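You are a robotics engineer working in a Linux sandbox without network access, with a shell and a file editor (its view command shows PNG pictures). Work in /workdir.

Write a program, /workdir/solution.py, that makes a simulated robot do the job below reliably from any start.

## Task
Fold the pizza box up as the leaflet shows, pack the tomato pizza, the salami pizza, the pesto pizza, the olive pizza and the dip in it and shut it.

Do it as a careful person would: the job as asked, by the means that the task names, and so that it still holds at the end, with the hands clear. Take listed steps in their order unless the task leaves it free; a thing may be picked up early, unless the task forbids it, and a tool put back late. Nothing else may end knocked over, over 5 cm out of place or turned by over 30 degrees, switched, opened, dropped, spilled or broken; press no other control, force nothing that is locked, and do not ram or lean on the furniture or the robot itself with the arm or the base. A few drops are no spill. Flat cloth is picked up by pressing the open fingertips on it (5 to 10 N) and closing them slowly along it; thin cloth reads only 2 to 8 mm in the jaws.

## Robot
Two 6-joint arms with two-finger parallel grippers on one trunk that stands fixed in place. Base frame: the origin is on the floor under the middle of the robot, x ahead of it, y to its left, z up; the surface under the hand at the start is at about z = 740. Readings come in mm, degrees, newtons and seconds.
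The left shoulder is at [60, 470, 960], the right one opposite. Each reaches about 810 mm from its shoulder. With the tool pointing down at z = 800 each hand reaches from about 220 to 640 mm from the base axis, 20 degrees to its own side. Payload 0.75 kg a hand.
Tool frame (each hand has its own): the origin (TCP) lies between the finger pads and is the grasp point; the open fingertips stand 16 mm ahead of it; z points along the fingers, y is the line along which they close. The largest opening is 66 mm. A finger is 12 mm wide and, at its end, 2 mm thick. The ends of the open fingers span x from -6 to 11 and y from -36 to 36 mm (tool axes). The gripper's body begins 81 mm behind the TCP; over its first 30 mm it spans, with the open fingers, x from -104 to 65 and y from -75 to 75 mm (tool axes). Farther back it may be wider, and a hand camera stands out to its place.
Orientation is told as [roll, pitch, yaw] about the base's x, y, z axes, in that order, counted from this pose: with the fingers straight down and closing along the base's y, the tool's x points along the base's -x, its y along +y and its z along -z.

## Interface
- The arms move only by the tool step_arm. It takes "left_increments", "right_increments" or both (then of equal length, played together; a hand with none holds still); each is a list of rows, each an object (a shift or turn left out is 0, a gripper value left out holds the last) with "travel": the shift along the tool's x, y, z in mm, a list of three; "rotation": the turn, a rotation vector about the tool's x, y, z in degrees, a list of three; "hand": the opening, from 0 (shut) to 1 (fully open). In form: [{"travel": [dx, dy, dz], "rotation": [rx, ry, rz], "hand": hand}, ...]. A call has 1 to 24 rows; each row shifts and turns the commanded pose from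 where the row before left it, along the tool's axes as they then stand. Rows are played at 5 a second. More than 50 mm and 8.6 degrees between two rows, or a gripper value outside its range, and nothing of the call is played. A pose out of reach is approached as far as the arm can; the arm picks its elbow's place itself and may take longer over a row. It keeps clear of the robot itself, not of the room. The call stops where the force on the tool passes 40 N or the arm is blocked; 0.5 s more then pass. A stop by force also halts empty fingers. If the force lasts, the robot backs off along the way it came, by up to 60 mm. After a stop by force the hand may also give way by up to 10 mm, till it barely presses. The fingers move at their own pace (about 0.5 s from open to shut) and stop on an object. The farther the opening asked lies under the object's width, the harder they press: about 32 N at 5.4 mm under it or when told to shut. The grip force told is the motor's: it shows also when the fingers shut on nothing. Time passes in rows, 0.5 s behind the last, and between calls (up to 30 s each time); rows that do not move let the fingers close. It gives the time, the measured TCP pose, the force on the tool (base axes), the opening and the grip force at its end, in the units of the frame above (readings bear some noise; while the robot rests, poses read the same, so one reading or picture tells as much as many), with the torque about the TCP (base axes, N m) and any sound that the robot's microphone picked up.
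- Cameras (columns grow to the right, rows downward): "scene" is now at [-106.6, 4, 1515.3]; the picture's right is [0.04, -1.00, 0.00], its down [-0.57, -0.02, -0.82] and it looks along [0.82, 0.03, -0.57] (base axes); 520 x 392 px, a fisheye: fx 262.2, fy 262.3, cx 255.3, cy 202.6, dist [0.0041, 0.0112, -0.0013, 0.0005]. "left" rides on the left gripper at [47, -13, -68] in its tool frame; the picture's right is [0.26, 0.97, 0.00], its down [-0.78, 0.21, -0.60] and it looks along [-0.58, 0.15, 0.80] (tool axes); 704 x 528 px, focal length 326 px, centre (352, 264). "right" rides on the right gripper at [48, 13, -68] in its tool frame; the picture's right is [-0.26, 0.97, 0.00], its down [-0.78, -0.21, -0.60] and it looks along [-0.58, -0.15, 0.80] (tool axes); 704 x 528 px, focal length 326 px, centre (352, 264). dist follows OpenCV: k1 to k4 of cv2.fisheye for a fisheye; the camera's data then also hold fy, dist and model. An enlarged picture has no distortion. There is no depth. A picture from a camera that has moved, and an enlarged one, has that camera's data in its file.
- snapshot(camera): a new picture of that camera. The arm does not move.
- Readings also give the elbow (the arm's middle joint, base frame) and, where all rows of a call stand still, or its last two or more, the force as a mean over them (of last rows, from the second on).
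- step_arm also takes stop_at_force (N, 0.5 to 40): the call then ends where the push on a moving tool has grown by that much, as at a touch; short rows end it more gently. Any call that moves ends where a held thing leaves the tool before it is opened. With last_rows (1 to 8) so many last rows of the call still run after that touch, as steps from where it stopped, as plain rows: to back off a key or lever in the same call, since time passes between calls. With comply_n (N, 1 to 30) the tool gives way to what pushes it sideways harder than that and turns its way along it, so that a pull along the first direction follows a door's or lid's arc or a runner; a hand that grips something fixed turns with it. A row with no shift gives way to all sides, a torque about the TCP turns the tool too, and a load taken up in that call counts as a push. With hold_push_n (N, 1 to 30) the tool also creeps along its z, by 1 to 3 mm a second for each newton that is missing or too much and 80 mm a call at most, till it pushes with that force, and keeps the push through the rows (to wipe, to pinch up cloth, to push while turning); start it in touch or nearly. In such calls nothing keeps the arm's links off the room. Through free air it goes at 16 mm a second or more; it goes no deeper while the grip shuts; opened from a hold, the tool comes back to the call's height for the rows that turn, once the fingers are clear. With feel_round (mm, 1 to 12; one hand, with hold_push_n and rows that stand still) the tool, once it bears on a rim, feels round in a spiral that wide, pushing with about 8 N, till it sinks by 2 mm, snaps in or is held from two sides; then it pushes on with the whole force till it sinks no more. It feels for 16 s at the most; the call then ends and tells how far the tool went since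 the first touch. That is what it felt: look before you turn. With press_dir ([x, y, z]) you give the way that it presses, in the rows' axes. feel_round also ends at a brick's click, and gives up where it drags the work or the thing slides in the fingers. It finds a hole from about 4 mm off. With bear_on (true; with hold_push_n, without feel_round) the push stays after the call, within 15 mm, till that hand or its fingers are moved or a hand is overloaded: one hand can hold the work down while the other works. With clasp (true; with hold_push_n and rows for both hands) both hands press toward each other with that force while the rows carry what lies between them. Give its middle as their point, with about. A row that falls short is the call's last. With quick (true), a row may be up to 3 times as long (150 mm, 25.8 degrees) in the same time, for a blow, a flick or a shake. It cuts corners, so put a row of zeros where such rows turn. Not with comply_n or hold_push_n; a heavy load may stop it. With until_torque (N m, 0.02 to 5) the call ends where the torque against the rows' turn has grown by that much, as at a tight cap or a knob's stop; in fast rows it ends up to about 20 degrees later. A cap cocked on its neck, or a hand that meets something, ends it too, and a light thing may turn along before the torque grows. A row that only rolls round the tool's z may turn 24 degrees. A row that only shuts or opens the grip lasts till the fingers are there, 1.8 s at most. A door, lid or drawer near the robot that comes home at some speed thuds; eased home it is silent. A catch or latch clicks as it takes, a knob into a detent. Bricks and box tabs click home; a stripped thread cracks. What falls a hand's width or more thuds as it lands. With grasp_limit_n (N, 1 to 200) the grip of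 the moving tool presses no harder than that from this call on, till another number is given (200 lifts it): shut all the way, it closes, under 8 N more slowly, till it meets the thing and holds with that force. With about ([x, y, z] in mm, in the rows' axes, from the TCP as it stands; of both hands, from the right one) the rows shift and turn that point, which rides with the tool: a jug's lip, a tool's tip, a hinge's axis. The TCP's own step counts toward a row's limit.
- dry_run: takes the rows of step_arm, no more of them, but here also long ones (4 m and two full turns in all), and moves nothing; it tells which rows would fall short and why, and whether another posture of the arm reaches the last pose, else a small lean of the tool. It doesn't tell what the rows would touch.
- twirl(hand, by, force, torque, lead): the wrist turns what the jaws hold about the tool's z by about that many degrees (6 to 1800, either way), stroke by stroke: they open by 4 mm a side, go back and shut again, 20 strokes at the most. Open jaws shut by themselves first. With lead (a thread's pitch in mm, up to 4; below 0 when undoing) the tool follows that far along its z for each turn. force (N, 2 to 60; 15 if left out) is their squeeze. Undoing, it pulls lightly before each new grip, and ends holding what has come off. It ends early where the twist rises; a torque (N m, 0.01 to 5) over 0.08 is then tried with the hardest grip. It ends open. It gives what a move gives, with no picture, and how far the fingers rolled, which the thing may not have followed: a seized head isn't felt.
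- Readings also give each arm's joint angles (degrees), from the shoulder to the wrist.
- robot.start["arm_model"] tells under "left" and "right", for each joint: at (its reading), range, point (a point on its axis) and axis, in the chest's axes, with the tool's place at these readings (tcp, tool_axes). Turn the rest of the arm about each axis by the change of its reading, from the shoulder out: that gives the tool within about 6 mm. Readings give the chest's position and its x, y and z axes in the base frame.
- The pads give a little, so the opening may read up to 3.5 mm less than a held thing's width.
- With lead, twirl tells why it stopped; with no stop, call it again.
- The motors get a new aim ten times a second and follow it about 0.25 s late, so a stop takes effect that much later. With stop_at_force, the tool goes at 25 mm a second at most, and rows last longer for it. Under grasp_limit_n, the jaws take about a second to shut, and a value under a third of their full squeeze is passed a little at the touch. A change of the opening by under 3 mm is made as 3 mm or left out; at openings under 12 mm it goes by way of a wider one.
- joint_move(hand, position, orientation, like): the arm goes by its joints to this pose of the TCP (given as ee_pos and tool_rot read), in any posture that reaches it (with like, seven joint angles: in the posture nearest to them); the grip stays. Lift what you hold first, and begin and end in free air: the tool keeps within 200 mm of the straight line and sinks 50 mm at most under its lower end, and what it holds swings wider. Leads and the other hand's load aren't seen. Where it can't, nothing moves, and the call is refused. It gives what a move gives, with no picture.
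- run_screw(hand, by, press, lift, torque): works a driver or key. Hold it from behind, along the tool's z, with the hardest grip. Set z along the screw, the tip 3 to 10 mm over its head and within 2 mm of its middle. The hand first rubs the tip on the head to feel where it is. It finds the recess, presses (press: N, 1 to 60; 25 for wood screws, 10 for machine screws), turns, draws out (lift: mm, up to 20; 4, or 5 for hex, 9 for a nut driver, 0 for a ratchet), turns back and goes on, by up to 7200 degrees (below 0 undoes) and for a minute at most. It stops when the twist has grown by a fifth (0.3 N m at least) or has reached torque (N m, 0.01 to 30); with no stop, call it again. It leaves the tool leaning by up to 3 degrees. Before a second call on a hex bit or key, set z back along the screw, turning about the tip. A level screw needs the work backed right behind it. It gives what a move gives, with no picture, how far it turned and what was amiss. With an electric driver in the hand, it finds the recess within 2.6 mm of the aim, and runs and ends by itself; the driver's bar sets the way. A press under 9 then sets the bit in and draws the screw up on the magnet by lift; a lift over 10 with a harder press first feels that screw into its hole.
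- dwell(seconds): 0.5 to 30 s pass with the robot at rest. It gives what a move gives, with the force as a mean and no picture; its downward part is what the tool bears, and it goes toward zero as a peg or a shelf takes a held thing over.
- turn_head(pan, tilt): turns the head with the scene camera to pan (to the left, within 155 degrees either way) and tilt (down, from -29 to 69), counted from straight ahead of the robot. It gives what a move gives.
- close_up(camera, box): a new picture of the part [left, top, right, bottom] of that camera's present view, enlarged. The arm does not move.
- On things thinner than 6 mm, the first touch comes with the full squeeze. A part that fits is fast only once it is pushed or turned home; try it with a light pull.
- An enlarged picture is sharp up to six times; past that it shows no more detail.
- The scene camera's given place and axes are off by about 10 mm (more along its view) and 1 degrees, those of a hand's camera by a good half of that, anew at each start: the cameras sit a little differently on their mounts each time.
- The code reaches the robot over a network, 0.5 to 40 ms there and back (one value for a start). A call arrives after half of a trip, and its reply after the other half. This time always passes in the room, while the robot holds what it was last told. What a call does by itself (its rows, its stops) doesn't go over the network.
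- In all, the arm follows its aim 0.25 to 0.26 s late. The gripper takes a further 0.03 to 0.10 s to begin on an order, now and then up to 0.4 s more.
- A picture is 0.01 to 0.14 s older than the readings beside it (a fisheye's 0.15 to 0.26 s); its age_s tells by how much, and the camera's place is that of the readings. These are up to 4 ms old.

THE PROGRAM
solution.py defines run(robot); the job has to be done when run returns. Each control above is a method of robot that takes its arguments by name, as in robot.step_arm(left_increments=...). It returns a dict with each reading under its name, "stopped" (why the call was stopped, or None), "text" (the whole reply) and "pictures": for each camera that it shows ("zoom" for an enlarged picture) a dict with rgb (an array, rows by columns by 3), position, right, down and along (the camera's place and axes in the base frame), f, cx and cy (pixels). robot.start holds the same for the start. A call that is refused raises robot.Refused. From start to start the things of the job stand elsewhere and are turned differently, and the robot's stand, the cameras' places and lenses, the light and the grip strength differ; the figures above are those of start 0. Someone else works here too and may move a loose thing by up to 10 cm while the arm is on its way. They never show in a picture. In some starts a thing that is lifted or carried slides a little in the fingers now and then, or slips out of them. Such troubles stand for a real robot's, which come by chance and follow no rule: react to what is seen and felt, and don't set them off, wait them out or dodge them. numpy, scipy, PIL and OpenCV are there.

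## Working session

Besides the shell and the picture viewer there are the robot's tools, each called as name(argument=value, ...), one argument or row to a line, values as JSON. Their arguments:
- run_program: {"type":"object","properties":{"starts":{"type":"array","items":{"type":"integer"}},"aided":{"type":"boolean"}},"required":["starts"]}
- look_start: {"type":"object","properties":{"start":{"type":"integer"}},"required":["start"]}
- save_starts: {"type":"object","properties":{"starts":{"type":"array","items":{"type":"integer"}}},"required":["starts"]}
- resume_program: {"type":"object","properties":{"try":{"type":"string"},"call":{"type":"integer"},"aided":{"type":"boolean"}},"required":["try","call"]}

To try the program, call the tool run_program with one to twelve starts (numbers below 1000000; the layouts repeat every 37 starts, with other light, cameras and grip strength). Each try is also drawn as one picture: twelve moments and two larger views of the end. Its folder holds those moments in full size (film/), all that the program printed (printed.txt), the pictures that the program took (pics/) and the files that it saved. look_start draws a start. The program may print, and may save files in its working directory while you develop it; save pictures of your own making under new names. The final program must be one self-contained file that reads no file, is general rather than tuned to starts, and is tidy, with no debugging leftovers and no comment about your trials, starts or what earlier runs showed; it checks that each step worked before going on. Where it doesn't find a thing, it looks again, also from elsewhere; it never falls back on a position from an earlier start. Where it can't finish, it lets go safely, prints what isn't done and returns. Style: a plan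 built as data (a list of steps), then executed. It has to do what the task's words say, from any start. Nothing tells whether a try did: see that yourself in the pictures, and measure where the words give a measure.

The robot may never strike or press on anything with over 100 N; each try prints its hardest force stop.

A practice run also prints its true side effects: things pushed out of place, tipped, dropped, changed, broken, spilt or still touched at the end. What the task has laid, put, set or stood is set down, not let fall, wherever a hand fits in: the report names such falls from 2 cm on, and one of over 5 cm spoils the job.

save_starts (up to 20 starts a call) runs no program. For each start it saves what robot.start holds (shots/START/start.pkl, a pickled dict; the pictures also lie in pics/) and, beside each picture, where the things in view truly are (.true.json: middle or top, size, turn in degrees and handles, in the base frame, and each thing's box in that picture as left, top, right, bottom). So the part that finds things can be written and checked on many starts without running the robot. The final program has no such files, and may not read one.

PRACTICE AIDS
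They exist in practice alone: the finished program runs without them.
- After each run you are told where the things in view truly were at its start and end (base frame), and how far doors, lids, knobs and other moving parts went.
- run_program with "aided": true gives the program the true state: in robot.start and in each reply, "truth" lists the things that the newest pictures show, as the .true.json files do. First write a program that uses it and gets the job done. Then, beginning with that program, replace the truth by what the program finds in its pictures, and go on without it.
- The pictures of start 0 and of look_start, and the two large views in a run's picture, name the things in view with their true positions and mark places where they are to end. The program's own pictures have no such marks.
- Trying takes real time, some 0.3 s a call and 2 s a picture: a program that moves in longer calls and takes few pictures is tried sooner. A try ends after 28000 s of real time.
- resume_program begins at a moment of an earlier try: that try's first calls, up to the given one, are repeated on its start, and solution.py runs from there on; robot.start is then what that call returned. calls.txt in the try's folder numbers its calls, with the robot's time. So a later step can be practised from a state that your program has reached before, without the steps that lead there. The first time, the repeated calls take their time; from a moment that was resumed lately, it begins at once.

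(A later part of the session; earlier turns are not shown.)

```bash
cd /workdir; cat build.py dev/footer.py lg.sh last.sh hook_id.py; ls dev; cat dev/bot.py
```

```text
#!/usr/bin/env python3
"""build.py final | build.py [stop=NAME] [resume=RUN:START:CALL] [hook=FILE]"""
import sys,glob,re
opt=dict(a.split('=',1) if '=' in a else (a,1) for a in sys.argv[1:])
parts=[re.sub(r'^from [a-z]_\w+ import \*\n','',open(f).read(),flags=re.M).strip('\n') for f in sorted(glob.glob('/workdir/src/*.py'))]
s='\n\n\n'.join(parts)+'\n'
if 'final' not in opt:
    ck=None
    if 'resume' in opt:
        r,st,c=opt['resume'].split(':'); ck=glob.glob(f'/workdir/runs/{int(r):03d}_start{st}/ck_{c}.pkl')[0]; print(ck)
    s+=open('/workdir/dev/footer.py').read()+f"STOP_AT = {opt.get('stop')!r}\nRESUME = {ck!r}\n"
    if 'hook' in opt: s+=open(opt['hook']).read()
open('/workdir/solution.py','w').write(s); compile(s,'solution.py','exec'); print(len(s.split('\n')),'lines')


# ======================= development only
import pickle as _pk, time as _time, traceback as _tb
np.set_printoptions(precision=1, suppress=True, linewidth=220)
_D = dict(n=0, truth={}, log=None, t0=_time.time(), step=0)
_NAMES = {'far side': 'right side', 'near side': 'left side', 'far front ear': 'right front ear', 'near front ear': 'left front ear',
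          'far back ear': 'right back ear', 'near back ear': 'left back ear', 'far wing': 'right lid wing', 'near wing': 'left lid wing', 'flap': 'lid flap'}
_ab = lambda n: ''.join(w[0] for w in n.split()) if ' ' in n else n
def LOG(*a):
    print(_D['n'], *a, file=_D['log'], flush=True)
def _true(name):
    t = _D['truth'].get(_NAMES.get(name, name)); return t['now'] if t and 'now' in t else np.nan
def _state(all=False):
    out = []
    for n in CREASES:
        v = _true(n)
        if np.isfinite(v) and (abs(v - _D.setdefault('last', {}).get(n, 0)) > 0.8 or (all and abs(v) > 0.8)): out.append(f'{_ab(n)}={v:.0f}'); _D['last'][n] = v
    b = _D['truth'].get('pizza box')
    if b:
        key = (*b['centre'], b['yaw'], b['tilt'])
        if key != _D.get('lastbox') or all: out.append('box' + ','.join(f'{x:.0f}' for x in key))
        _D['lastbox'] = key
    for n in ('tomato pizza', 'salami pizza', 'pesto pizza', 'olive pizza', 'dip'):
        b = _D['truth'].get(n)
        if b:
            key = (*b['centre'], b['yaw'], b['tilt'])
            if key != _D.get('last' + n, key): out.append(n[:3] + ','.join(f'{x:.0f}' for x in key))
            _D['last' + n] = key
    return ' '.join(out)
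_call = Body.call
def _logged_call(self, name, **kw):
    _D['n'] += 1
    try: r = _call(self, name, **kw)
    except Trouble as t: LOG(name, 'REFUSED', str(t)[:200]); raise
    for t in r.get('truth') or []: _D['truth'][t['name'].replace('pizza box ', '')] = t
    if name in ('step_arm', 'dwell'):
        hands = [h for h in SIDE if h + '_increments' in kw]
        who = [f.name for f in _tb.extract_stack()[:-1] if f.name not in ('play', 'move', 'move_both', 'call', 'wait', '<lambda>')][-1]
        LOG(who, *[f"{h[0]}:e{self.arms[h].error()} F{self.arms[h].force.round()} w{self.arms[h].width} g{self.arms[h].squeeze}" for h in hands], _state(),
            *[x[:160] for x in r['text'].split('\n') if x.startswith('heard')], (r['stopped'] or '')[:120])
    return r
Body.call = _logged_call
_look = Cell.look
def _logged_look(self, watched=(), hands=()):
    fit = _look(self, watched, hands); b = _D['truth'].get('pizza box'); B = self.box.frame
    d = f"d{B[:2, 3] - b['centre'][:2]} {yaw_of(B) - b['yaw']:.1f}" if b else ''
    names = [n for g in watched for n in g]
    LOG('LOOK', f'{B[:3, 3]} {yaw_of(B):.1f}', d, f'm{fit.matched.sum()}/{fit.missing.sum():.0f} rms{fit.rms:.2f}',
        *[f'{_ab(n)}={self.box.angles[n]:.1f}({_true(n):.0f})' for n in CREASES if n in names or abs(self.box.angles[n] - _true(n)) > 2.5])
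    return fit
Cell.look = _logged_look
Cell.__getstate__ = lambda self: {k: v for k, v in self.__dict__.items() if k != 'robot'}
_attempt = attempt
def attempt(cell, step):
    i = [s.name for s in PLAN].index(step.name)
    if step.name.startswith(STOP_AT or '#'): raise Trouble('stop here')
    arms = {h: a.__dict__ for h, a in cell.arms.items()}
    state = {k: v for k, v in cell.__dict__.items() if k not in ('robot', 'arms', 'box')}
    _pk.dump((i, _D['n'], {k: v for k, v in _D.items() if k != 'log'}, state, arms, cell.box.__dict__), open(f"ck_{_D['n']}.pkl", 'wb'))
    n0 = _D['n']; LOG('==== ATTEMPT', step.name, _state(True))
    _attempt(cell, step)
    names = [n for g in step.watch for n in g]
    LOG('==== RESULT', n0, step.name[:24], *[f'{_ab(n)}={cell.box.angles[n]:.0f}({_true(n):.0f})' for n in names], 'ok' if step.done(cell) else '', f"t{_time.time() - _D['t0']:.0f}")
def run(robot):
    _D['log'] = open('log.txt', 'w'); cell, first = Cell(robot), 0
    for t in robot.start.get('truth') or []: _D['truth'][t['name'].replace('pizza box ', '')] = t
    if RESUME:
        first, _, d, state, arms, box = _pk.load(open(RESUME, 'rb')); _D.update(d); cell.__dict__.update(state); cell.box.__dict__.update(box)
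        for h in arms: cell.arms[h].__dict__.update(arms[h])
        _D['t0'] = _time.time()
    to_do = list(PLAN[first:])
    try:
        HOOK(cell)
        while to_do and carry_out(cell, to_do[0]): to_do.pop(0)
    except Trouble as trouble: print(f'{to_do[0].name}: {trouble}')
    except Exception: print(_tb.format_exc()[-900:])
    LOG('END', _state(True))
    print('calls', _D['n'], 'first not done:', to_do[0].name if to_do else None)
def HOOK(cell): pass
#!/bin/bash
# lg.sh RUN START [pattern] : the log without travel lines
f=$(ls -d /workdir/runs/$(printf %03d $1)_start$2*/ | head -1)log.txt
if [ -z "$3" ]; then grep -v "^[0-9]* \(travel\|withdraw\|settle\|turn_head\)" $f | cut -c1-${W:-140}; else grep "$3" $f | cut -c1-${W:-140}; fi
#!/bin/bash
# last.sh N cols h : montage of last N pictures of the newest run
d=$(ls -d /workdir/runs/* | sort | tail -1)
python3 /workdir/mont.py ${2:-3} ${3:-400} $(ls $d/pics/*.png | tail -n ${1:-6})
def HOOK(cell):
    h='right'; a=cell.arms[h]; np.set_printoptions(precision=2,suppress=True,linewidth=220)
    T=tool_at(axes(-EZ,-EX),apply(cell.box.frame,[70,-30,3]))
    cell.travel(h,up(T,60),0); cell.move(h,[up(T,2)],mm=12); q0=a.q.copy(); sag,fr=sag_and_friction(h,q0); LOG('sag',sag,'fr',fr,'q',q0)
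    _,P,A=chain(h,q0); lead=np.cross(A,apply(T,TIP)-P)@[0,0,-1]/1000/STIFFNESS; qd=a.joints(T); LOG('lead/N',lead*10)
    def raw(qs,tag):
        rows=[]
        for q in qs:
            B=forward(h,q); s=inv(a.command)@B; a.command=B; rows.append({'travel':s[:3,3].tolist(),'rotation':rotation_vector(s[:3,:3]).tolist()})
        r=_call(cell,'step_arm',right_increments=rows); LOG(tag,'F',a.force.round(),'pred',-a.strain(a.q,qs[-1]+sag-a.q).round(),'tip',(apply(a.tool(),TIP)-apply(T,TIP)).round(1),'c-q',(qs[-1]+sag-a.q)[[1,2,4]],r['stopped'] or '')
    for f in (8,11,14,17,20,23,26,29,26,23,20,17,14,11,8,5,2,-1,-4,-7,-10,-13,-10,-4,2,8,14,20): raw([qd-sag+f*lead],f'{f}')
    r=_call(cell,'dwell',seconds=5); LOG('dwell',a.force)
    raise Trouble('done')
__pycache__
bot.py
cal.py
cal_start0.pkl
footer.py
geom.py
kin.py
ops.py
ops_old.py
survey.pkl
survey_run.py
vis0.py
from kin import *
import pickle
np.set_printoptions(precision=1,suppress=True,linewidth=200)
inv=np.linalg.inv
KP=np.array([2.5,3.3,2.9,1.5,2.0,1.0])
def load_on_shoulder(h,q):
    T,P,A=fk(h,q,True)
    return np.cross(1.9*(P[2]-P[1])+1.3*(P[3]-P[2])+100*T[:3,2]-15*T[:3,0],[0,0,-0.0098])@A[1]
def band(h,q):
    g=load_on_shoulder(h,q)
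    return np.array([0,0.2*(g-5),0,0,0,0]),np.array([0.17,0.55+0.09*g,0.47,0.15,0.25,0.15])
def near_ik(h,T,q0):
    best=None
    for flip in (False,True):
        q=ik(h,T,flip)
        if q is None: raise ValueError(f'{h} out of reach {T[:3,3]}')
        if best is None or abs(q-q0).sum()<abs(best-q0).sum(): best=q
    return best
class Stop(Exception): pass
class Arm:
    def __init__(s,h,r):
        s.h=h; s.cmd=pose(r,h); s.q=q6(r,h); s.q=near_ik(h,s.cmd,s.q); s.qd=s.q.copy(); s.sense=np.zeros(6); s.bias=np.zeros(6); s.push=np.zeros(3); s.lead=np.zeros(6)
        s.dq=np.zeros(6); s.base=np.eye(4); s.mount=None; s.width=r[h+'_width']; s.grip=s.width; s.goal=s.true()
    def true(s): return s.base@fk(s.h,s.q+s.dq)
    def joints(s,T): return near_ik(s.h,inv(s.base)@T,s.qd+s.dq)-s.dq
    def aim(s,T,ff=True,F=None):
        q=s.joints(T); d=q-s.qd
        if F is not None: s.push=np.array(F,float)
        _,P,A=fk(s.h,q,True); J=np.cross(A,(T@[0,0,16,1])[:3]-P)/1000; lead=J@s.push/KP
        d=d+0.3*(lead-s.lead); s.lead=lead
        if ff: s.sense=np.clip(s.sense+d/0.04,-1,1)
        s.qd=q; s.goal=T; mid,half=band(s.h,q); rest=s.sense*half-mid-s.bias; k=1
        if s.push.any():
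            while k>0.25 and np.linalg.norm(s.__dict__.get('extra',0)-s.strain(q,k*lead+rest))>32: k-=0.05
        s.k=k; s.e=k*lead+rest
        return fk(s.h,q+s.e)
    def strain(s,q,e):
        T,P,A=fk(s.h,q,True); J=np.c_[np.cross(A,T[:3,3]-P)/1000,A]
        return np.linalg.lstsq(J,KP*e,rcond=1e-3)[0][:3]
    def read(s,r):
        s.q=near_ik(s.h,pose(r,s.h),q6(r,s.h)); s.width=r[s.h+'_width']; s.force=np.array(r[s.h+'_force']); s.extra=s.force+s.strain(s.q,s.__dict__.get('e',np.zeros(6)))
    def learn(s):
        s.bias=np.clip(s.bias+np.clip((s.q-s.qd)*(abs(s.sense)>0.9)*0.7,-0.6,0.6),-1.1,1.1)
class Bot:
    def __init__(s,robot):
        s.robot=robot; s.r=robot.start; s.arm={h:Arm(h,s.r) for h in SIDE}; s.n=0; s.truth={}; s.note(s.r); s.verbose=True
    def __getstate__(s): return {k:v for k,v in s.__dict__.items() if k not in('robot','r')}
    def note(s,r):
        for t in r.get('truth') or []: s.truth[t['name'].replace('pizza box ','')]=dict(t,n=s.n)
    def call(s,name,**kw):
        r=getattr(s.robot,name)(**kw); s.n+=1; s.note(r)
        if 'left_ee_pos' in r:
            s.r=r
            for a in s.arm.values(): a.read(r)
        if name=='snapshot': s.save(s.n,True)
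        return r
    def play(s,paths,ff=True,**kw):
        """paths: {hand:[(T,width or None,force),...]} one entry a row; False if stopped"""
        n=max(len(p) for p in paths.values()); rows={h:[] for h in paths}; owner=[]
        for i in range(n):
            nxt={}; was={h:s.arm[h].push.copy() for h in paths}
            for h,p in paths.items():
                a=s.arm[h]; T,w,*F=p[min(i,len(p)-1)]
                nxt[h]=(a.cmd,a.aim(T,ff,*F) if i<len(p) and T is not None else a.cmd,w)
            m=max(int(max(dist(A,B)[0]/48,dist(A,B)[1]/8.4))+1 for A,B,w in nxt.values()); m=max(m,*(int(np.ceil((np.linalg.norm(s.arm[h].push)-np.linalg.norm(was[h]))/4.1)) for h in paths)); owner+=[i]*m
            for h,(A,B,w) in nxt.items():
                a=s.arm[h]
                for k in range(m):
                    rw=row(interp(A,B,k/m),interp(A,B,(k+1)/m))
                    if w is not None: rw['hand']=float(np.clip(w/66,0,1)); a.grip=w
                    rows[h].append(rw)
                a.cmd=B
        n=len(owner); k=-(-n//24); size=-(-n//k)
        for i in range(0,n,size):
            r=s.call('step_arm',**{h+'_increments':v[i:i+size] for h,v in rows.items()},**kw)
            extra=[x for x in r['text'].split('\n') if not x.startswith(('left_','right_','chest','head','clock','left joints','right joints','hardest','stops so far','stopped in'))]
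            if extra: print('  #',s.n,[x[-75:] for x in extra])
            if r['stopped'] or 'out of reach' in r['text']:
                if 'held thing' not in (r['stopped'] or ''): print('STOPPED',s.n,(r['stopped'] or '')[:190],[(h,s.arm[h].force) for h in paths])
                for h in paths:
                    a=s.arm[h]; a.cmd=pose(r,h); a.qd=a.q.copy(); a.sense[:]=0; a.goal=a.true(); a.push=np.zeros(3); a.lead=np.zeros(6)
                if 'held thing' in (r['stopped'] or ''):
                    at_=owner[min(i+int(r['stopped'].split()[3])-1,n-1)]
                    return s.play({h:p[min(at_,len(p)-1):] for h,p in paths.items()},ff,**kw)
                if s.__dict__.get('strict',True): raise Stop
                return False
        return True
    def line(s,h,T,w=None,step=25,turn=7,start=None):
        A=s.arm[h].goal if start is None else start; d,a=dist(A,T); n=int(max(d/step,a/turn))+1
        return [(interp(A,T,(i+1)/n),w) for i in range(n)]
    def via(s,h,Ts,w=None,step=25,turn=7):
        out=[];A=None
        for T in Ts: out+=s.line(h,T,w,step,turn,A);A=T
        return out
    def err(s,h):
        a=s.arm[h]; return (a.true()@[0,0,16,1]-a.goal@[0,0,16,1])[:3]
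    def settle(s,h,tol=0.7,tries=4):
        a=s.arm[h]
        for i in range(tries):
            a.learn()
            if np.linalg.norm(s.err(h))<tol: break
            a.qd=a.q.copy(); s.play({h:[(a.goal,None)]})
    def go(s,h,Ts,w=None,step=25,turn=7,free=True,tol=None,tag='',**kw):
        if not isinstance(Ts,list): Ts=[Ts]
        r=s.play({h:s.via(h,Ts,w,step,turn)},**kw); e=s.err(h)
        if tol: s.settle(h,tol)
        elif free: s.arm[h].learn()
        if s.verbose: print(s.n,h[0],tag,'err',e,s.err(h) if tol else '','F',s.arm[h].force,'w',s.arm[h].width,s.angles())
        return r
    def angles(s):
        ab=lambda n:''.join(w[0] for w in n.split()) if n not in('lid flap','lid') else n.split()[-1]
        b=s.truth.get('pizza box')
        return ' '.join(f"{ab(n)}={t['now']:.0f}" for n,t in s.truth.items() if 'now' in t and t['n']==s.n and abs(t['now'])>0.6 and (abs(t['now']-90)>2.5 or 'lid' in n or n=='back wall'))+(f" box{b['centre']}{b['yaw']:.0f} t{b['tilt']}" if b and b['n']==s.n else '')
    def snap(s,cam): return s.call('snapshot',camera=cam)['pictures'][cam]
    def zoom(s,P,size=87):
        p=s.scene; q=(np.array(P)-p['position'])@np.array([p['right'],p['down'],p['along']]).T
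        r=np.hypot(q[0],q[1]); th=np.arctan2(r,q[2]); x=p['cx']+p['f']*th*q[0]/r; y=p['cy']+p['f']*th*q[1]/r
        return s.call('close_up',camera='scene',box=[int(x-size/2),int(y-size/2),int(x+size/2),int(y+size/2)])['pictures']['zoom']
    def head(s,pan,tilt):
        s.call('turn_head',pan=pan,tilt=tilt); s.scene=s.snap('scene')
    def save(s,name,quiet=False):
        pickle.dump(s,open(f'ck_{name}.pkl','wb'))
        if not quiet: print('CHECKPOINT',name,s.n)
    @staticmethod
    def load(robot,name):
        import glob
        s=pickle.load(open(glob.glob(f'/workdir/runs/{name[0]:03d}_*/ck_{name[1]}.pkl')[0] if isinstance(name,tuple) else f'/workdir/ck/{name}.pkl','rb')); s.robot=robot; s.r=robot.start; return s
def cal0(b):
    for h,c in pickle.load(open('/workdir/dev/cal_start0.pkl','rb')).items():
        a=b.arm[h]; a.dq=c['dq']; a.mount=c['mount']; a.base=c['base']; a.goal=a.true()
def at(R,p,tip=(2.5,0,16.5)): return T_of(R,np.array(p,float)-R@np.array(tip,float))
def D(*v): return unit(v)
sind=lambda a:np.sin(np.radians(a)); cosd=lambda a:np.cos(np.radians(a))
def boxT(b):
    t=b.truth['pizza box']; return T_of(Rz(t['yaw']),[*t['centre'][:2],740])
def about(p,axis,deg):
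    R=Rot.from_rotvec(unit(axis)*deg,degrees=True).as_matrix(); p=np.array(p,float); return T_of(R,p-R@p)
```

```bash
cd /workdir; W=170 ./lg.sh 75 5 | tail -40; cat dev/ops.py
```

```text
106 HOOK r:e[-2.13 -0.31 -1.42] F[0. 0. 2.] w0.0 g22.1  
106 sag [ 0.    1.53  0.31 -0.03  0.03  0.03] fr [0.11 1.27 0.37 0.12 0.21 0.12] q [ 49.14  45.98  77.01  -1.29  55.1  -44.23]
106 lead/N [0.   1.55 0.87 0.08 0.01 0.  ]
106 8 F [1. 1. 9.] pred [-12. -12.   8.] tip [-2.5 -0.3 -0.3] c-q [1.54 0.03 0.38] 
106 11 F [ 2.  3. 14.] pred [-14. -14.  11.] tip [-2.4 -0.4 -0.3] c-q [2.04 0.2  0.5 ] 
106 14 F [ 0.  2. 15.] pred [-12. -12.  14.] tip [-2.5 -0.3 -0.4] c-q [2.45 0.55 0.4 ] 
106 17 F [ 3.  4. 17.] pred [-12. -12.  17.] tip [-2.6 -0.2 -0.4] c-q [2.92 0.82 0.4 ] 
106 20 F [ 3.  4. 22.] pred [-13. -15.  20.] tip [-2.5 -0.2 -0.4] c-q [3.42 0.99 0.52] 
106 23 F [ 4.  4. 20.] pred [-14. -15.  23.] tip [-2.6 -0.2 -0.4] c-q [3.9  1.23 0.53] 
106 26 F [ 5.  7. 26.] pred [-14. -15.  26.] tip [-2.7 -0.2 -0.5] c-q [4.36 1.47 0.56] 
106 29 F [ 5.  6. 30.] pred [-14. -15.  29.] tip [-2.7 -0.2 -0.5] c-q [4.83 1.73 0.56] 
106 26 F [ 3.  6. 31.] pred [-14. -15.  26.] tip [-2.7 -0.2 -0.5] c-q [4.37 1.47 0.56] 
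106 23 F [ 4.  7. 26.] pred [-14. -16.  23.] tip [-2.7 -0.3 -0.5] c-q [3.91 1.18 0.57] 
106 20 F [ 2.  5. 22.] pred [-14. -16.  20.] tip [-2.6 -0.3 -0.4] c-q [3.45 0.94 0.55] 
106 17 F [ 1.  3. 19.] pred [-13. -14.  17.] tip [-2.6 -0.4 -0.4] c-q [2.96 0.74 0.44] 
106 14 F [ 3.  5. 17.] pred [-16. -18.  14.] tip [-2.6 -0.4 -0.3] c-q [2.59 0.3  0.66] 
106 11 F [ 0.  3. 11.] pred [-17. -18.  11.] tip [-2.6 -0.5 -0.3] c-q [2.12 0.04 0.66] 
106 8 F [-1. -0.  7.] pred [-16. -19.   9.] tip [-3.  -1.3 -0.3] c-q [ 1.69 -0.27  0.47] 
106 5 F [-2. -0.  2.] pred [-14. -17.   6.] tip [-3.  -1.3 -0.3] c-q [ 1.18 -0.45  0.35] 
106 2 F [-3. -3.  0.] pred [-13. -15.   3.] tip [-2.5 -1.   0.2] c-q [ 0.72 -0.6   0.31] 
106 -1 F [-2. -3. -0.] pred [-12. -14.   0.] tip [-2.  -0.8  0.6] c-q [ 0.26 -0.78  0.29] 
106 -4 F [-1. -2. -1.] pred [-10. -11.  -2.] tip [-1.  -0.2  1.4] c-q [-0.21 -0.85  0.25] 
106 -7 F [-2. -1. -2.] pred [-6. -7. -5.] tip [0.3 1.2 3. ] c-q [-0.64 -0.81  0.19] 
106 -10 F [ 0. -1. -1.] pred [-1. -1. -8.] tip [2.  3.  4.4] c-q [-1.16 -0.65  0.18] 
106 -13 F [ 0.  0. -1.] pred [ 4.  6. -8.] tip [ 4.6  6.3 10.4] c-q [-1.25 -0.34 -0.07] 
106 -10 F [ 0.  1. -0.] pred [ 1.  1. -4.] tip [ 5.3  6.7 11.5] c-q [-0.61 -0.2   0.16] 
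106 -4 F [ 1.  2. -1.] pred [-4. -4.  0.] tip [ 4.5  6.2 10.2] c-q [0.34 0.02 0.44] 
106 2 F [0. 1. 2.] pred [-7. -8.  7.] tip [2.1 4.3 8.4] c-q [1.24 0.21 0.25] 
106 8 F [1. 0. 6.] pred [-13. -14.   9.] tip [-2.8 -0.7 -0.4] c-q [ 1.56 -0.04  0.36] 
106 14 F [ 0.  0. 13.] pred [-13. -14.  15.] tip [-2.8 -0.7 -0.4] c-q [2.49 0.48 0.37] 
106 20 F [ 3.  4. 23.] pred [-12. -14.  21.] tip [-2.8 -0.6 -0.5] c-q [3.41 1.01 0.38] 
106 dwell [ 3.6  4.5 23.2]
106 END box337,-58,742,-3,0
from bot import *
Z=np.zeros(3); I3=np.eye(3)
def P3(T,p): return (T@np.r_[p,1.])[:3]
def up(T,dz): return T_of(I3,[0,0,dz])@T
def shift(*p): return T_of(I3,p)
def low_x(R): return 2.5+5*np.clip(-R[2,0]*8,-1,1)
def st(b,tag,*hs):
    print(b.n,tag,*[f"{h[0]}:e{b.err(h)} F{b.arm[h].force} w{b.arm[h].width} g{b.r[h+'_grasp_force']}" for h in hs],b.angles())
def free(b,h,Ts,w=None,tol=None,**kw):
    if not isinstance(Ts,list): Ts=[Ts]
    ok=b.play({h:[(T,w,Z) for T,_ in b.via(h,Ts,**kw)]})
    if tol: b.settle(h,tol)
    else: b.arm[h].learn()
    return ok
def wait(b,t): b.call('dwell',seconds=t)
def span(a,c,step): return np.linspace(a,c,int(abs(c-a)/step)+2)
def ray(a): return np.array([cosd(a),sind(a)])
def set_of(th,n=1): return 0.65*(th-12*n)
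def face(a,L,th,knee=0,r=None):
    """point of the outer face, r from the crease, seen from the pinning fingertip"""
    return np.array([a,-1.5])+knee*ray(th/2)+((L if r is None else r)-knee)*ray(th)+1.5*ray(th-90)
def opening(a,L,th,phi,knee=0):
    e=face(a,L,th,knee); n=ray(th-90)
    w=e@ray(phi)-0.087*(e@ray(phi+90))
    if th>phi+60: w=max(w,e@n/(ray(phi)@n))
    return w
def rolling(a,L,th0,th1,knee=0,step=6):
    s=max(face(a,L,th0,knee)[1],0); out=[]
    for th in span(th0,th1,step):
        e=face(a,L,th,knee); phi=min(np.degrees(np.arctan2(e[1],e[0])-np.arcsin(min(s/np.hypot(*e),0.9))),50)
        out.append((phi,opening(a,L,th,phi,knee)))
    return out
def pressing(a,L,th0,th1,knee=0,step=6):
    out=[]
    for th in span(th0,th1,step):
        e=face(a,L,th,knee,0.68*L); phi=min(np.degrees(np.arctan2(e[1],e[0])),0.9*(th-th0),49)
        out.append((phi,opening(a,L,th,phi,knee)))
    return out
class Fold:
    """H: origin on the table under the crease, x outward, z up"""
    def __init__(s,b,h,H,L,ys,knee=0,be=0,key=None): s.__dict__.update(locals()); s.arm=b.arm[h]; s.off=np.zeros(3)
    def rot(s,phi): return Ry(-phi)@Rx(s.be)@frame([0,0,-1],y=[s.ys,0,0])
    def byB(s,t,w,x,z): R=s.rot(-t); return s.H@at(R,[s.L+x,0,z],(low_x(R),s.ys*w/2,16.5))
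    def byA(s,a,phi,w,z=3.5): R=s.rot(phi); return shift(*s.off)@s.H@at(R,[-a,0,z+1.5*max(sind(phi),0)],(low_x(R),-s.ys*w/2,16.5))
    def force(s,x,z): return s.H[:3,:3]@[-x,0,-z]
    def tipA(s): T=inv(s.H)@s.arm.true(); return P3(T,[low_x(T),-s.ys*s.arm.width/2,16.5])
    def log(s,tag): print(s.b.n,tag,'A',s.tipA(),'F',s.arm.force@s.H[:3,:3],'w',s.arm.width,'g',s.b.r[s.h+'_grasp_force'],s.b.angles())
    def rebase(s,a,phi):
        """the fingertip is where the card holds it"""
        w=s.arm.width; tip=[2.5,-s.ys*w/2,16.5]; d=(P3(s.arm.true(),tip)-P3(s.byA(a,phi,w),tip))*[0,0,1]; s.off=s.off+d; s.arm.qd=s.arm.joints(shift(*d)@s.arm.goal)
    def run(s,a,path,F,per=4,**kw):
        rows=[(p,w,v) for (p,w),v in zip(path+path[-1:],[None]+[w for p,w in path])]; rec=[]
        for i in range(0,len(rows),per):
            s.b.play({s.h:[(s.byA(a,p,w),v,F) for p,w,v in rows[i:i+per]]},**kw); s.rebase(a,rows[i:i+per][-1][0]); f=s.arm.force@s.H[:3,:3]; rec.append(f"{f[0]:.0f},{f[2]:.0f}")
        print(s.b.n,'run',' '.join(rec),s.off)
    def pry(s,a=9,top=40):
        b,h,L,arm=s.b,s.h,s.L,s.arm; w1=min(L+a,62); w0=min(w1+7,66); t0=np.degrees(np.arcsin(5/w0)); t1=np.degrees(np.arcsin(3/w1))
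        free(b,h,s.byB(t0,w0,3,45),w0); free(b,h,s.byB(t0,w0,3,5),tol=1,step=12)
        b.play({h:[(s.byB(t0,w0,x,z),None,s.force(0,f)) for x,z,f in((3,2,0),(3,0.5,1),(1,0.5,2),(-1.5,0.5,2))]+[(s.byB(t0,w,-1.5,0.5),w,s.force(1,3)) for w in span(w0,w1,3)[1:]]+[(s.byB(t1,w1,-1.5,0.5),None,s.force(1,f)) for f in (4,8)]},grasp_limit_n=11); s.log('bite')
        a=-s.tipA()[0]; s.bear(a,-t1,arm.width)
        return s.roll(a,[-t1,-1,2,*range(5,top,3)],2,L-6)
    def bear(s,a,phi,w):
        s.press=20; s.rebase(a,phi); s.b.play({s.h:[(s.byA(a,phi,w),None,s.force(1,s.press))]}); s.log(f'bear k{s.arm.k:.2f} x{s.arm.extra} b{s.arm.bias}'); s.rebase(a,phi)
    def roll(s,a,phis,per,least,sq=11,pull=2):
        b,h,arm=s.b,s.h,s.arm; rec=[]
        for i in range(0,len(phis),per):
            ps=phis[i:i+per]
            b.play({h:[(s.byA(a,p,arm.width),arm.width-7,s.force(pull,s.press)) for p in ps]},grasp_limit_n=sq); g=b.r[h+'_grasp_force']; s.rebase(a,ps[-1])
            f=arm.force@s.H[:3,:3]; rec.append(f"w{arm.width:.0f} g{g:.0f} F{f[0]:.0f},{f[2]:.0f} k{arm.k:.1f} {b.truth[s.key]['now']:.0f}")
            if arm.width<least or (g<2 and i>per): break
        print(b.n,'roll','|'.join(rec),s.off)
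        ok=not(arm.width<least or g<2)
        if ok: wait(b,4)
        s.release(a,ps[-1],arm.width)
        return ok
    def again(s,th,a=8):
        phi=0; w=opening(a,s.L,th,phi,s.knee); s.place(a,phi,min(w+8,66)); s.bear(a,phi,s.arm.width)
        s.b.play({s.h:[(s.byA(a,phi,x),x,s.force(1,s.press)) for x in span(s.arm.width,w+1,4)[1:]]},grasp_limit_n=11); s.rebase(a,phi)
        return s.roll(a,list(span(phi,48,4)),3,0.6*s.L)
    def release(s,a,phi,w):
        s.b.play({s.h:[(s.byA(a,p,x),x,s.force(0,4)) for p,x in [(phi,x) for x in span(w,66,8)[1:]]+[(p,66) for p in span(phi,20,7)[1:]]]},grasp_limit_n=200)
        T=s.arm.true(); free(s.b,s.h,[up(T,6),T@shift(0,0,-70)])
    def stroke(s,a,path,hold=4):
        w=min(path[0][1]+8,66); s.place(a,path[0][0],w); s.rebase(a,path[0][0])
        ok=s.run(a,[(path[0][0],x) for x in span(w,min(path[0][1],66),8)[1:]]+[(p,min(w,66)) for p,w in path],s.force(0,15)); wait(s.b,hold); s.log('top')
        s.release(a,*path[-1]); return ok
    def place(s,a,phi,w):
        free(s.b,s.h,[s.byA(a,phi,w,70),s.byA(a,phi,w,8)],w,tol=1)
        s.b.play({s.h:[(s.byA(a,phi,w,4),None,Z),(s.byA(a,phi,w),None,s.force(0,8))]})
def fold(b,h,where,L,ys,key,knee=0,goal=88,tries=7,amax=99):
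    n=2 if knee else 1; extra=0
    for i in range(tries):
        f=Fold(b,h,crease(look(b,h),*where),L,ys,knee,key=key)
        th=b.truth[key]['now']+(b.truth['wall top']['now'] if knee else 0); print(b.n,'ANGLE',key,th,b.angles())
        if th>goal-3: return True
        if th<8: f.pry()
        elif th<32: f.again(th)
        elif th<min(60,goal-25): f.stroke(9,rolling(9,L,th-3,th+76,knee))
        else:
            a=min(0.84*L,60-face(0,L,th,knee)[0],amax); f.stroke(a,pressing(a,L,th-3,goal/0.65+12*n+extra+5,knee),8); extra+=5
def pin(b,h,B,p,R,F=14,w=0):
    L=at(R,[*p,3],(low_x(R),0,16.5)); travel(b,h,up(B@L,90),w); free(b,h,up(B@L,6),tol=1.5)
    b.play({h:[(up(B@L,1),None,Z),(B@L,None,[0,0,-F])]})
def unpin(b,h,dz=70): free(b,h,[up(b.arm[h].true(),8),up(b.arm[h].true(),dz)])

def lean(h,deg,yaw=0): return Rx(deg*SIDE[h])@Rz(yaw)@R0
def both(b,goals,w=None,F=Z,step=25,**kw):
    """both hands through their lists of poses, in step with each other"""
    paths={h:[] for h in goals}; last={h:b.arm[h].goal for h in goals}
    for i in range(len(next(iter(goals.values())))):
        n=max(int(max(dist(last[h],goals[h][i])[0]/step,dist(last[h],goals[h][i])[1]/7))+1 for h in goals)
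        for h in goals: paths[h]+=[(interp(last[h],goals[h][i],(k+1)/n),w,F) for k in range(n)]; last[h]=goals[h][i]
    return b.play(paths,**kw)
def drag(b,B,G,spots={'right':(0,-60),'left':(0,190)},P=7):
    R={h:lean(h,15) for h in spots}; tipat=lambda h,T,z:at(R[h],P3(T,[*spots[h],z]),(low_x(R[h]),0,16.5))
    both(b,{h:[tipat(h,B,70),tipat(h,B,8)] for h in spots},0)
    for h in spots: b.settle(h,1.5)
    b.play({h:[(tipat(h,B,4),None,Z),(tipat(h,B,3),None,[0,0,-P])] for h in spots})
    n=int(max(dist(tipat(h,B,3),tipat(h,G,3))[0] for h in spots)/12)+2
    F={h:0.5*P*unit(tipat(h,G,3)[:3,3]-tipat(h,B,3)[:3,3])+[0,0,-P] for h in spots}
    b.play({h:[(tipat(h,interp(B,G,(i+1)/n),3),None,F[h]) for i in range(n)] for h in spots}); 
    for i in range(1):
        for h in spots: F[h]=F[h]-0.7*b.err(h)*[1,1,0]
        b.play({h:[(tipat(h,G,3),None,F[h])]*2 for h in spots})
    both(b,{h:[up(b.arm[h].true(),6),up(b.arm[h].true(),70)] for h in spots})
PARK={'left':T_of(R0,[300,330,950]),'right':T_of(R0,[300,-330,950])}
def park(b,*hs): both(b,{h:[PARK[h]] for h in hs})
def look(b,cam='scene'):
    b.snap(cam); return boxT(b)
def crease(B,yaw,*p): return B@T_of(Rz(yaw),[*p,0])

def reach(h,T):
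    q=ik(h,T)
    return -99 if q is None else min((q-LIM[:,0]).min(),(LIM[:,1]-q).min(),q[2]-18)
def ear(b,h,B,su,sv,side,now,top=146,r=42,z=36,tilt=0):
    """su,sv: which corner; the hand takes the ear by its faces from above and turns it about its crease"""
    hinge=lambda a:B@about([su*86.5,0,1.5],[0,-su,0],np.interp(a,[now,now+30],[side,min(side,89)]))@about([0,sv*88.3,1.5],[sv,0,0],a)
    best=None
    for f in (1,-1):
        L=at(frame([-su,0,0],y=[0,0,f]),[su*(86.5+z),sv*(88.3+r),1.5])
        m=min(reach(h,hinge(a)@L) for a in span(now,top,10)); q=np.array([ik(h,hinge(a)@L) for a in span(now,top,10)]) if m>-99 else None
        if q is not None and abs(np.diff(q,axis=0)).max()>60: m=-50
        if best is None or m>best[0]: best=m,L
    m,L=best; T=lambda a:hinge(a)@L
    travel(b,h,T(now)@shift(0,0,-45),24); free(b,h,T(now),tol=1.5)
    b.play({h:[(T(now),0)]},grasp_limit_n=20)
    b.play({h:[(T(a),None) for a in span(now,top,7)[1:]]}); wait(b,6)
    b.play({h:[(T(a),None) for a in span(top,set_of(top),7)[1:]]+[(T(set_of(top)),18)]*3},grasp_limit_n=200)
    free(b,h,T(set_of(top))@shift(0,0,-45)); st(b,'ear',h)
def travel(b,h,T,w=None):
    """by the joints, so that the wrist takes the way that is open to it"""
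    a=b.arm[h]; q0=a.qd+a.dq; q1=ik(h,inv(a.base)@T); A=a.goal; n=int(max(dist(A,T)[0]/35,abs(q1-q0).max()/8))+1
    path=[]
    for i in range(1,n+1):
        M=a.base@fk(h,q0+(q1-q0)*i/n); M[:3,3]=A[:3,3]+(T[:3,3]-A[:3,3])*i/n; path.append((M,w,Z))
    b.play({h:path}); a.learn()

def chain(fw,wt,iw,r):
    """outer face of the inner wall, r from its crease"""
    return np.array([0,1.5])+50.1*ray(fw)+6.6*ray(fw+wt)+r*ray(fw+wt+iw)+1.5*ray(fw+wt+iw-90)
def raise_front(b,h,B,iw,t0=48,s=22,top=92):
    f=Fold(b,h,crease(B,-90,0,-91.7),0,-1); T=f.byB
    travel(b,h,T(t0,66,118,70),66); free(b,h,[T(t0,66,118,15),T(t0,66,112,5)],step=12,tol=1.5); free(b,h,T(t0,66,86,4),step=8)
    pts=[chain(a,0,iw+8,s+6*max(1-a/30,0)) for a in span(0,top,6)]
    for i in range(0,len(pts),4):
        b.play({h:[(T(t0,66,*p),None,f.force(2,0)) for p in pts[i:i+4]]})
    wait(b,3)
    free(b,h,[T(t0,66,30,70),T(t0,66,100,40)]); st(b,'back',h)
def roll_front(b,h,B,fw,iw,zB=36,t0=47):
    f=Fold(b,h,crease(B,-90,0,-91.7),0,-1)
    def pose(a,wt,iw,r,xB,F):
        A=chain(a,wt,iw,r); t=float(np.clip(np.degrees(np.arctan2(A[1]-zB,max(xB-A[0],1))),-2,t0)); w=max((xB-A[0])/cosd(t),0)
        return f.byB(t,w,*(A+w*ray(-t))),w,f.force(*(-F*ray(a+wt+iw+90)))
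    keys=[(fw-14,5,iw,36,112,0),(70,5,iw,36,72,0),(90,5,iw,36,25,0),(90,18,32,36,12,0),(91,38,48,36,8,0),(85,15,22,36,16,0),(85,15,22,10,18,0),(90,38,38,10,14,6),(90,65,38,10,14,12),(90,92,38,10,14,14),(90,95,38,10,14,18),(90,92,50,18,8,8),(90,92,58,24,3,6),(90,88,76,29,2,5),(90,90,92,32,1.5,5)]
    T,w,_=pose(*keys[0]); free(b,h,T,w)
    for k0,k1 in zip(keys,keys[1:]):
        k0,k1=np.array(k0),np.array(k1); n=int(max(abs(k1-k0)[:3].sum()/7,abs(k1-k0)[3]/5))+1
        b.play({h:[pose(*(k0+(k1-k0)*(i+1)/n)) for i in range(n)]},grasp_limit_n=15); st(b,f'roll{k1}',h)
    return f
def ready(b,h,B):
    a=b.arm[h]; free(b,h,up(a.goal,max(860-a.goal[2,3],1)))
    travel(b,h,T_of(R0,[320,B[1,3]-SIDE[h]*190,890]))

def lidpt(beta,gam,s,d=-1.5): return np.array([91.5,1.5])+50*ray(beta)+s*ray(gam)+d*ray(gam+90)
def flappt(beta,gam,th,r,d=-1.5): return lidpt(beta,gam,173.3,0)+r*ray(gam+th)+d*ray(gam+th+90)
def plane(B,p,lam,y=0,z=16.5,u=0):
    """hand leaning lam toward the lid end, the point (2.5,y,z) of the tool at p=(v,z)"""
    return B@at(Rx(-lam)@R0,[u,*p],(2.5,y,z))
def lift_lid(b,B,th,top=62):
    h='left'; T=lambda s,z=0:plane(B,flappt(s,s,th,20,0),90-s-th,0,16.5+z)
    travel(b,h,T(0,45),24); free(b,h,T(0),tol=1.5); b.play({h:[(T(0),0)]},grasp_limit_n=20)
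    b.play({h:[(T(s),None) for s in span(0,top,5)[1:]]}); st(b,'lifted',h); wait(b,4)
    b.play({h:[(T(s),None) for s in span(top,set_of(top),6)[1:]]+[(T(set_of(top)),24)]*3},grasp_limit_n=200)
    free(b,h,T(set_of(top),45)); st(b,'lid',h)
def swing(b,B,s0,keys,w=54):
    h='left'
    def pose(gam,s,lam,d): return plane(B,lidpt(min(gam,90),gam,s,d),lam,-w/2)
    if s0 is not None: travel(b,h,pose(*keys[0])@shift(0,0,-50),w); free(b,h,pose(*keys[0]),tol=1.5)
    for k0,k1 in zip(keys,keys[1:]):
        k0,k1=np.array(k0,float),np.array(k1,float); n=int(max(abs(k1-k0)/[4,8,6,4]))+1
        b.play({h:[(pose(*(k0+(k1-k0)*(i+1)/n)),None,Z) for i in range(n)]}); st(b,f'swing{k1}',h)
def lift_lid(b,B,th,top=90,w=40):
    h='left'
    def T(be,k=1,d=-1.5): return plane(B,flappt(be,be+10*k,th+7*k,24,d),np.interp(be,[0,20,90],[50,50,12]),w/2)
    travel(b,h,T(0,0,-6)@shift(0,0,-45),w); free(b,h,T(0,0,-6),tol=1.5)
    for part in np.array_split(span(0,top,4),3):
        b.play({h:[(T(x,min(x/12,1)),None,Z) for x in part]}); st(b,'lift',h)
    wait(b,4)
    b.play({h:[(T(x,(x-30)/(top-30)),None,Z) for x in span(top,30,5)]}); st(b,'lid',h)
    free(b,h,T(30,0)@shift(0,15,-45)); st(b,'lid',h)

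def lid_frame(B,bw,lid): return B@about([0,91.5,1.5],[1,0,0],bw)@about([0,141.5,1.5],[1,0,0],lid)
def wing_grip(Lf,su,th,f,al=25,r=24,v=284):
    return Lf@about([su*82.1,0,1.5],[0,-su,0],th)@at(frame([-su*sind(al),-cosd(al),0],y=[0,0,f]),[su*(82.1+r),v,1.5])
def wing_pinch(Lf,su,th,f,al=28,rho=29,v=276):
    hf=(180-th)/2; bis=np.array([-su*cosd(hf),0,sind(hf)]); m=np.array([su*sind(hf),0,cosd(hf)])
    R=frame(sind(al)*bis-[0,cosd(al),0],y=f*m)
    return Lf@at(R,[su*82.1,v,1.5]+bis*(rho*cosd(hf)-1.5*sind(hf)),(2.5+5*np.sign(R[:,0]@bis),0,16.5)),2*rho*sind(hf)+3*cosd(hf)
def now(b,k): return b.truth[k]['now']
def lift_lid(b,B,th,top=90,w=40):
    h='left'
    def T(be,k=1,d=-1.5,r=26): return plane(B,flappt(be,be+10*k,th+10*k,r,d),np.interp(be,[0,20,90],[50,50,12]),w/2)
    travel(b,h,up(T(0,0,-6,60),40),w); free(b,h,up(T(0,0,-6,52),-8),tol=1.5); free(b,h,T(0,0,-6),step=8)
    for part in np.array_split(span(0,top,4),3):
        b.play({h:[(T(x,min(x/12,1)),None,Z) for x in part]}); st(b,'lift',h)
    wait(b,4)
    b.play({h:[(T(x,(x-30)/(top-30)),None,Z) for x in span(top,30,5)]}); st(b,'lid',h)
    free(b,h,T(30,0)@shift(0,15,-45)); st(b,'lid',h)
def wing1(b,su,top=118):
    h='left'; Lf=lid_frame(look(b),now(b,'back wall'),now(b,'lid')); T=lambda a:wing_grip(Lf,su,a,-1)
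    travel(b,h,T(0)@shift(0,0,-50),24); free(b,h,T(0),tol=1.5); st(b,'at',h)
    b.play({h:[(T(0),0)]},grasp_limit_n=28); st(b,'grip',h)
    for part in np.array_split(span(0,top,7)[1:],3): b.play({h:[(T(a),None) for a in part]}); st(b,'turn',h)
    wait(b,4)
    b.play({h:[(T(a),None) for a in span(top,set_of(top),7)[1:]]+[(T(set_of(top)),18)]*3},grasp_limit_n=200)
    free(b,h,T(set_of(top))@shift(0,0,-50)); st(b,'wing',h)
def wing2(b,su,top=156):
    h='left'; Lf=lid_frame(look(b),now(b,'back wall'),now(b,'lid')); th=now(b,('right' if su>0 else 'left')+' lid wing'); T=lambda a:wing_pinch(Lf,su,a,-1)
    T0,w0=T(th); travel(b,h,T0@shift(0,0,-50),w0+12); free(b,h,T0,tol=1.5); st(b,'at',h)
    b.play({h:[(T0,w0+5),(T0,w0)]})
    for part in np.array_split(span(th,top,6)[1:],4): b.play({h:[T(a) for a in part]}); st(b,'pinch',h)
    wait(b,6)
    b.play({h:[T(a) for a in span(top,set_of(top),7)[1:]]+[(T(set_of(top))[0],T(set_of(top))[1]+12)]*2})
    free(b,h,T(set_of(top))[0]@shift(0,0,-50)); st(b,'wing',h)
```

```bash
cd /workdir; ./lg.sh 74 5 | sed -n 1,75p
```

```text
0 ==== ATTEMPT find the blank and learn the robot's errors box291,-103,741,-3,0
67 LOOK [ 290.6 -103.4  740. ] -3.8 d[-0.4 -0.4] -0.8 m896/0 rms0.39
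67 ==== RESULT 0 find the blank and learn ok t120
67 ==== ATTEMPT raise the far side box291,-103,741,-3,0
70 LOOK [ 290.5 -103.5  740. ] -3.8 d[-0.5 -0.5] -0.8 m150/0 rms0.25
71 drag l:e[-1.7  0.3  1.6] F[ 1. -1.  2.] w0.0 g24.4 r:e[-0.7  1.5  0.7] F[1. 1. 1.] w0.0 g24.4  
75 drag l:e[-1.3  0.8 -0.1] F[ 1. -1. 20.] w0.0 g24.4 r:e[-1.2  0.4 -0.5] F[ 2.  3. 19.] w0.0 g24.2  
76 drag l:e[-2.   2.1 -0.2] F[-9.  4. 18.] w0.0 g24.1 r:e[-4.4 -4.2 -0.7] F[ -9. -10.  20.] w0.0 g24.6 box344,-61,741,-2,0 
77 drag l:e[4.2 4.7 0.3] F[-2.  2.  2.] w0.0 g24.5 r:e[9.2 1.9 4.7] F[-2. -2.  0.] w0.0 g24.1 box348,-59,741,-2,0 
78 drag l:e[-1.  -0.1  3.7] F[ 0.  1. -2.] w0.0 g24.2 r:e[-0.9 -1.4  1. ] F[-2. -1. -2.] w0.0 g24.4 box348,-59,742,-2,0 
85 LOOK [348.4 -59.2 740. ] -2.8 d[ 0.4 -0.2] -0.8 m1119/0 rms0.38
88 LOOK [348.9 -59.3 740. ] -2.7 d[ 0.9 -0.3] -0.7 m511/0 rms0.40
89 pry r:e[-1.2 -1.1  0.5] F[1. 0. 2.] w65.8 g0.2  
93 pry r:e[-0.8 -0.4 -1. ] F[ 1. -2. 20.] w58.5 g0.0 box346,-58,742,-2,0 
94 bear_down r:e[-0.3 -0.3 -0.1] F[10.  5. 31.] w58.5 g0.1 box346,-58,741,-2,0 
95 roll_edge r:e[ 0.5 -0.9  0.6] F[5. 3. 5.] w53.0 g5.1 fs=2 box345,-58,741,-3,0 
96 roll_edge r:e[-3.2 -3.  -1.2] F[12.  8. 23.] w44.2 g0.1 fs=0 box339,-59,742,-3,0 
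97 roll_edge r:e[-4.2 -3.3 -1. ] F[11.  8. 22.] w34.8 g0.0 box338,-59,742,-3,0 
98 let_go r:e[-3.   1.1  0.5] F[2. 2. 4.] w65.8 g0.1 box337,-58,741,-3,0 
99 let_go r:e[-0.2 -0.   1.8] F[ 3.  3. -2.] w66.0 g0.1 box337,-58,742,-3,0 
104 LOOK [336.6 -58.4 740. ] -3.6 d[-0.4 -0.4] -0.6 m1113/0 rms0.40 fs=0.9(0)
104 ==== RESULT 67 raise the far side fs=1(0)  t176
104 ==== ATTEMPT raise the far side box337,-58,742,-3,0
107 LOOK [336.7 -58.5 740. ] -3.6 d[-0.3 -0.5] -0.6 m497/0 rms0.42
108 pry r:e[-3.4 -1.  -2.1] F[-1. -1.  0.] w66.0 g0.1  
112 pry r:e[-2.7  1.4 -0.9] F[ 3.  4. 17.] w60.1 g0.0 box333,-57,742,-4,0 
113 bear_down r:e[-0.4  1.3  0. ] F[13. 11. 32.] w60.1 g0.1 box333,-57,741,-4,0 
114 roll_edge r:e[-1.6 -0.9 -0. ] F[5. 3. 4.] w54.1 g4.2 fs=2 box329,-58,741,-4,0 
115 roll_edge r:e[-2.6 -2.9 -0.3] F[11.  7. 22.] w50.7 g9.5 fs=7 box325,-59,741,-5,0 
116 roll_edge r:e[-6.4 -3.6 -1.4] F[ 6.  5. 26.] w42.1 g0.1 fs=0 box323,-59,741,-5,0 
117 let_go r:e[-4.6 -0.2  0.1] F[2. 4. 2.] w65.5 g0.0 box322,-58,741,-5,0 
118 let_go r:e[-2.8  0.3  1.8] F[ 3.  4. -1.] w65.5 g0.1 box322,-58,742,-5,0 
123 LOOK [322.4 -58.2 740. ] -5.6 d[ 0.4 -0.2] -0.6 m1077/0 rms0.35 fs=0.9(0)
123 ==== RESULT 104 raise the far side fs=1(0)  t202
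123 ==== ATTEMPT raise the far side box322,-58,742,-5,0
126 LOOK [322.5 -58.4 740. ] -5.6 d[ 0.5 -0.4] -0.6 m474/0 rms0.35
127 pry r:e[-3.2 -0.2 -1. ] F[1. 2. 1.] w65.5 g0.1  
131 pry r:e[-2.4 -1.  -0.8] F[ 5.  4. 17.] w58.8 g0.1 box319,-57,741,-6,0 
132 bear_down r:e[-0.4 -1.  -0. ] F[ 7.  4. 31.] w58.8 g0.0  
133 roll_edge r:e[-2.8 -3.7  0.2] F[4. 3. 3.] w52.5 g4.0 fs=2 box314,-58,741,-6,0 
134 roll_edge r:e[-1.8 -4.4 -0.7] F[11.  5. 24.] w48.1 g10.3 fs=6 box311,-57,741,-7,0 
135 roll_edge r:e[-3.1 -5.3 -0.7] F[ 1. -1.  5.] w41.9 g0.1 fs=0 box310,-57,741,-7,0 stopped in row 2 (right hand): the held thing left the 
136 roll_edge r:e[-3.7 -0.1  0.3] F[-3. -3.  0.] w42.1 g0.0 box310,-57,742,-7,0 
137 let_go r:e[ 3.6  6.2 10.7] F[ 2.  5. -1.] w66.0 g0.0 box309,-57,742,-7,0 
138 let_go r:e[ 3.3  3.6 11.5] F[ 3.  3. -1.] w66.0 g0.1  
145 LOOK [308.8 -57.  740. ] -7.8 d[-0.2  0. ] -0.8 m980/0 rms0.37 fs=0.9(0)
145 ==== RESULT 123 raise the far side fs=1(0)  t230
145 ==== ATTEMPT raise the far side box309,-57,742,-7,0
148 LOOK [309.1 -57.1 740. ] -7.8 d[ 0.1 -0.1] -0.8 m446/0 rms0.32
149 pry r:e[-0.2 -1.  -0.3] F[-1. -1.  1.] w66.0 g0.1  
150 pry r:e[-1.3 -0.9 -0.9] F[ 6.  4. 14.] w60.3 g0.9 box308,-56,742,-7,0 
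151 bear_down r:e[-0.2 -0.8 -0.1] F[ 7.  4. 34.] w60.3 g0.4 box308,-56,741,-7,0 
152 roll_edge r:e[-1.5 -1.4  0.5] F[2. 1. 0.] w53.3 g0.1 fs=1 box303,-55,741,-8,0 
153 roll_edge r:e[-3.9 -3.4 -0.8] F[ 7.  6. 24.] w45.2 g0.0 box299,-56,742,-9,0 
154 roll_edge r:e[-4.  -3.5 -1.1] F[ 8.  5. 24.] w36.9 g0.1  
155 let_go r:e[-2.1  0.1 -0.1] F[2. 3. 3.] w66.0 g0.2 box300,-55,741,-8,0 
156 let_go r:e[-0.9 -2.5  1.1] F[ 3.  4. -2.] w66.0 g0.1 box300,-55,742,-8,0 
161 LOOK [299.8 -54.6 740. ] -9.0 d[-0.2  0.4] -1.0 m990/0 rms0.34 fs=1.9(1)
161 ==== RESULT 145 raise the far side fs=2(1)  t255
161 ==== ATTEMPT raise the far side fs=1 box300,-55,742,-8,0
164 LOOK [300.1 -54.7 740. ] -9.1 d[0.1 0.3] -1.1 m427/0 rms0.35
165 pry r:e[-1.7 -0.5 -1.3] F[-0. -0.  2.] w66.0 g0.1  
168 pry r:e[ 0.1 -0.8 -0.9] F[ 6.  4. 16.] w59.8 g1.1 box299,-54,741,-9,0 
169 bear_down r:e[-0.4 -0.5 -0. ] F[ 9.  6. 34.] w59.5 g0.2  
170 roll_edge r:e[-2.  -3.8  0.1] F[ 1.  2. -0.] w52.3 g0.1 box295,-54,741,-10,0 
171 roll_edge r:e[-1.9 -5.9 -0.2] F[11.  6. 21.] w46.8 g4.5 fs=6 box290,-54,741,-10,0 
172 roll_edge r:e[-3.7 -5.8 -1.5] F[ 8.  5. 25.] w37.4 g0.1 fs=0 box290,-54,742,-11,0 
173 let_go r:e[-1.6  0.  -0.2] F[3. 4. 0.] w65.8 g0.0 box286,-53,741,-11,0 
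174 let_go r:e[ 1.5 -0.8  3.3] F[ 2.  3. -1.] w66.0 g0.1 box286,-53,742,-11,0 
179 LOOK [285.6 -53.1 740. ] -11.4 d[-0.4 -0.1] -0.4 m942/0 rms0.38 fs=0.9(0)
179 ==== RESULT 161 raise the far side fs=1(0)  t283
179 ==== ATTEMPT raise the far side box286,-53,742,-11,0
182 LOOK [285.6 -53.3 740. ] -11.4 d[-0.4 -0.3] -0.4 m166/0 rms0.33
183 drag l:e[-1.7  3.7 -2.1] F[ 1. -0.  2.] w0.0 g21.9 r:e[-1.3  1.2  1.5] F[0. 0. 1.] w0.0 g22.7  
188 drag l:e[ 0.6  2.5 -0.3] F[ 0.  3. 25.] w0.0 g22.6 r:e[-1.1 -1.2 -0.3] F[ 0.  2. 18.] w0.0 g22.6 box286,-54,741,-11,0 
```

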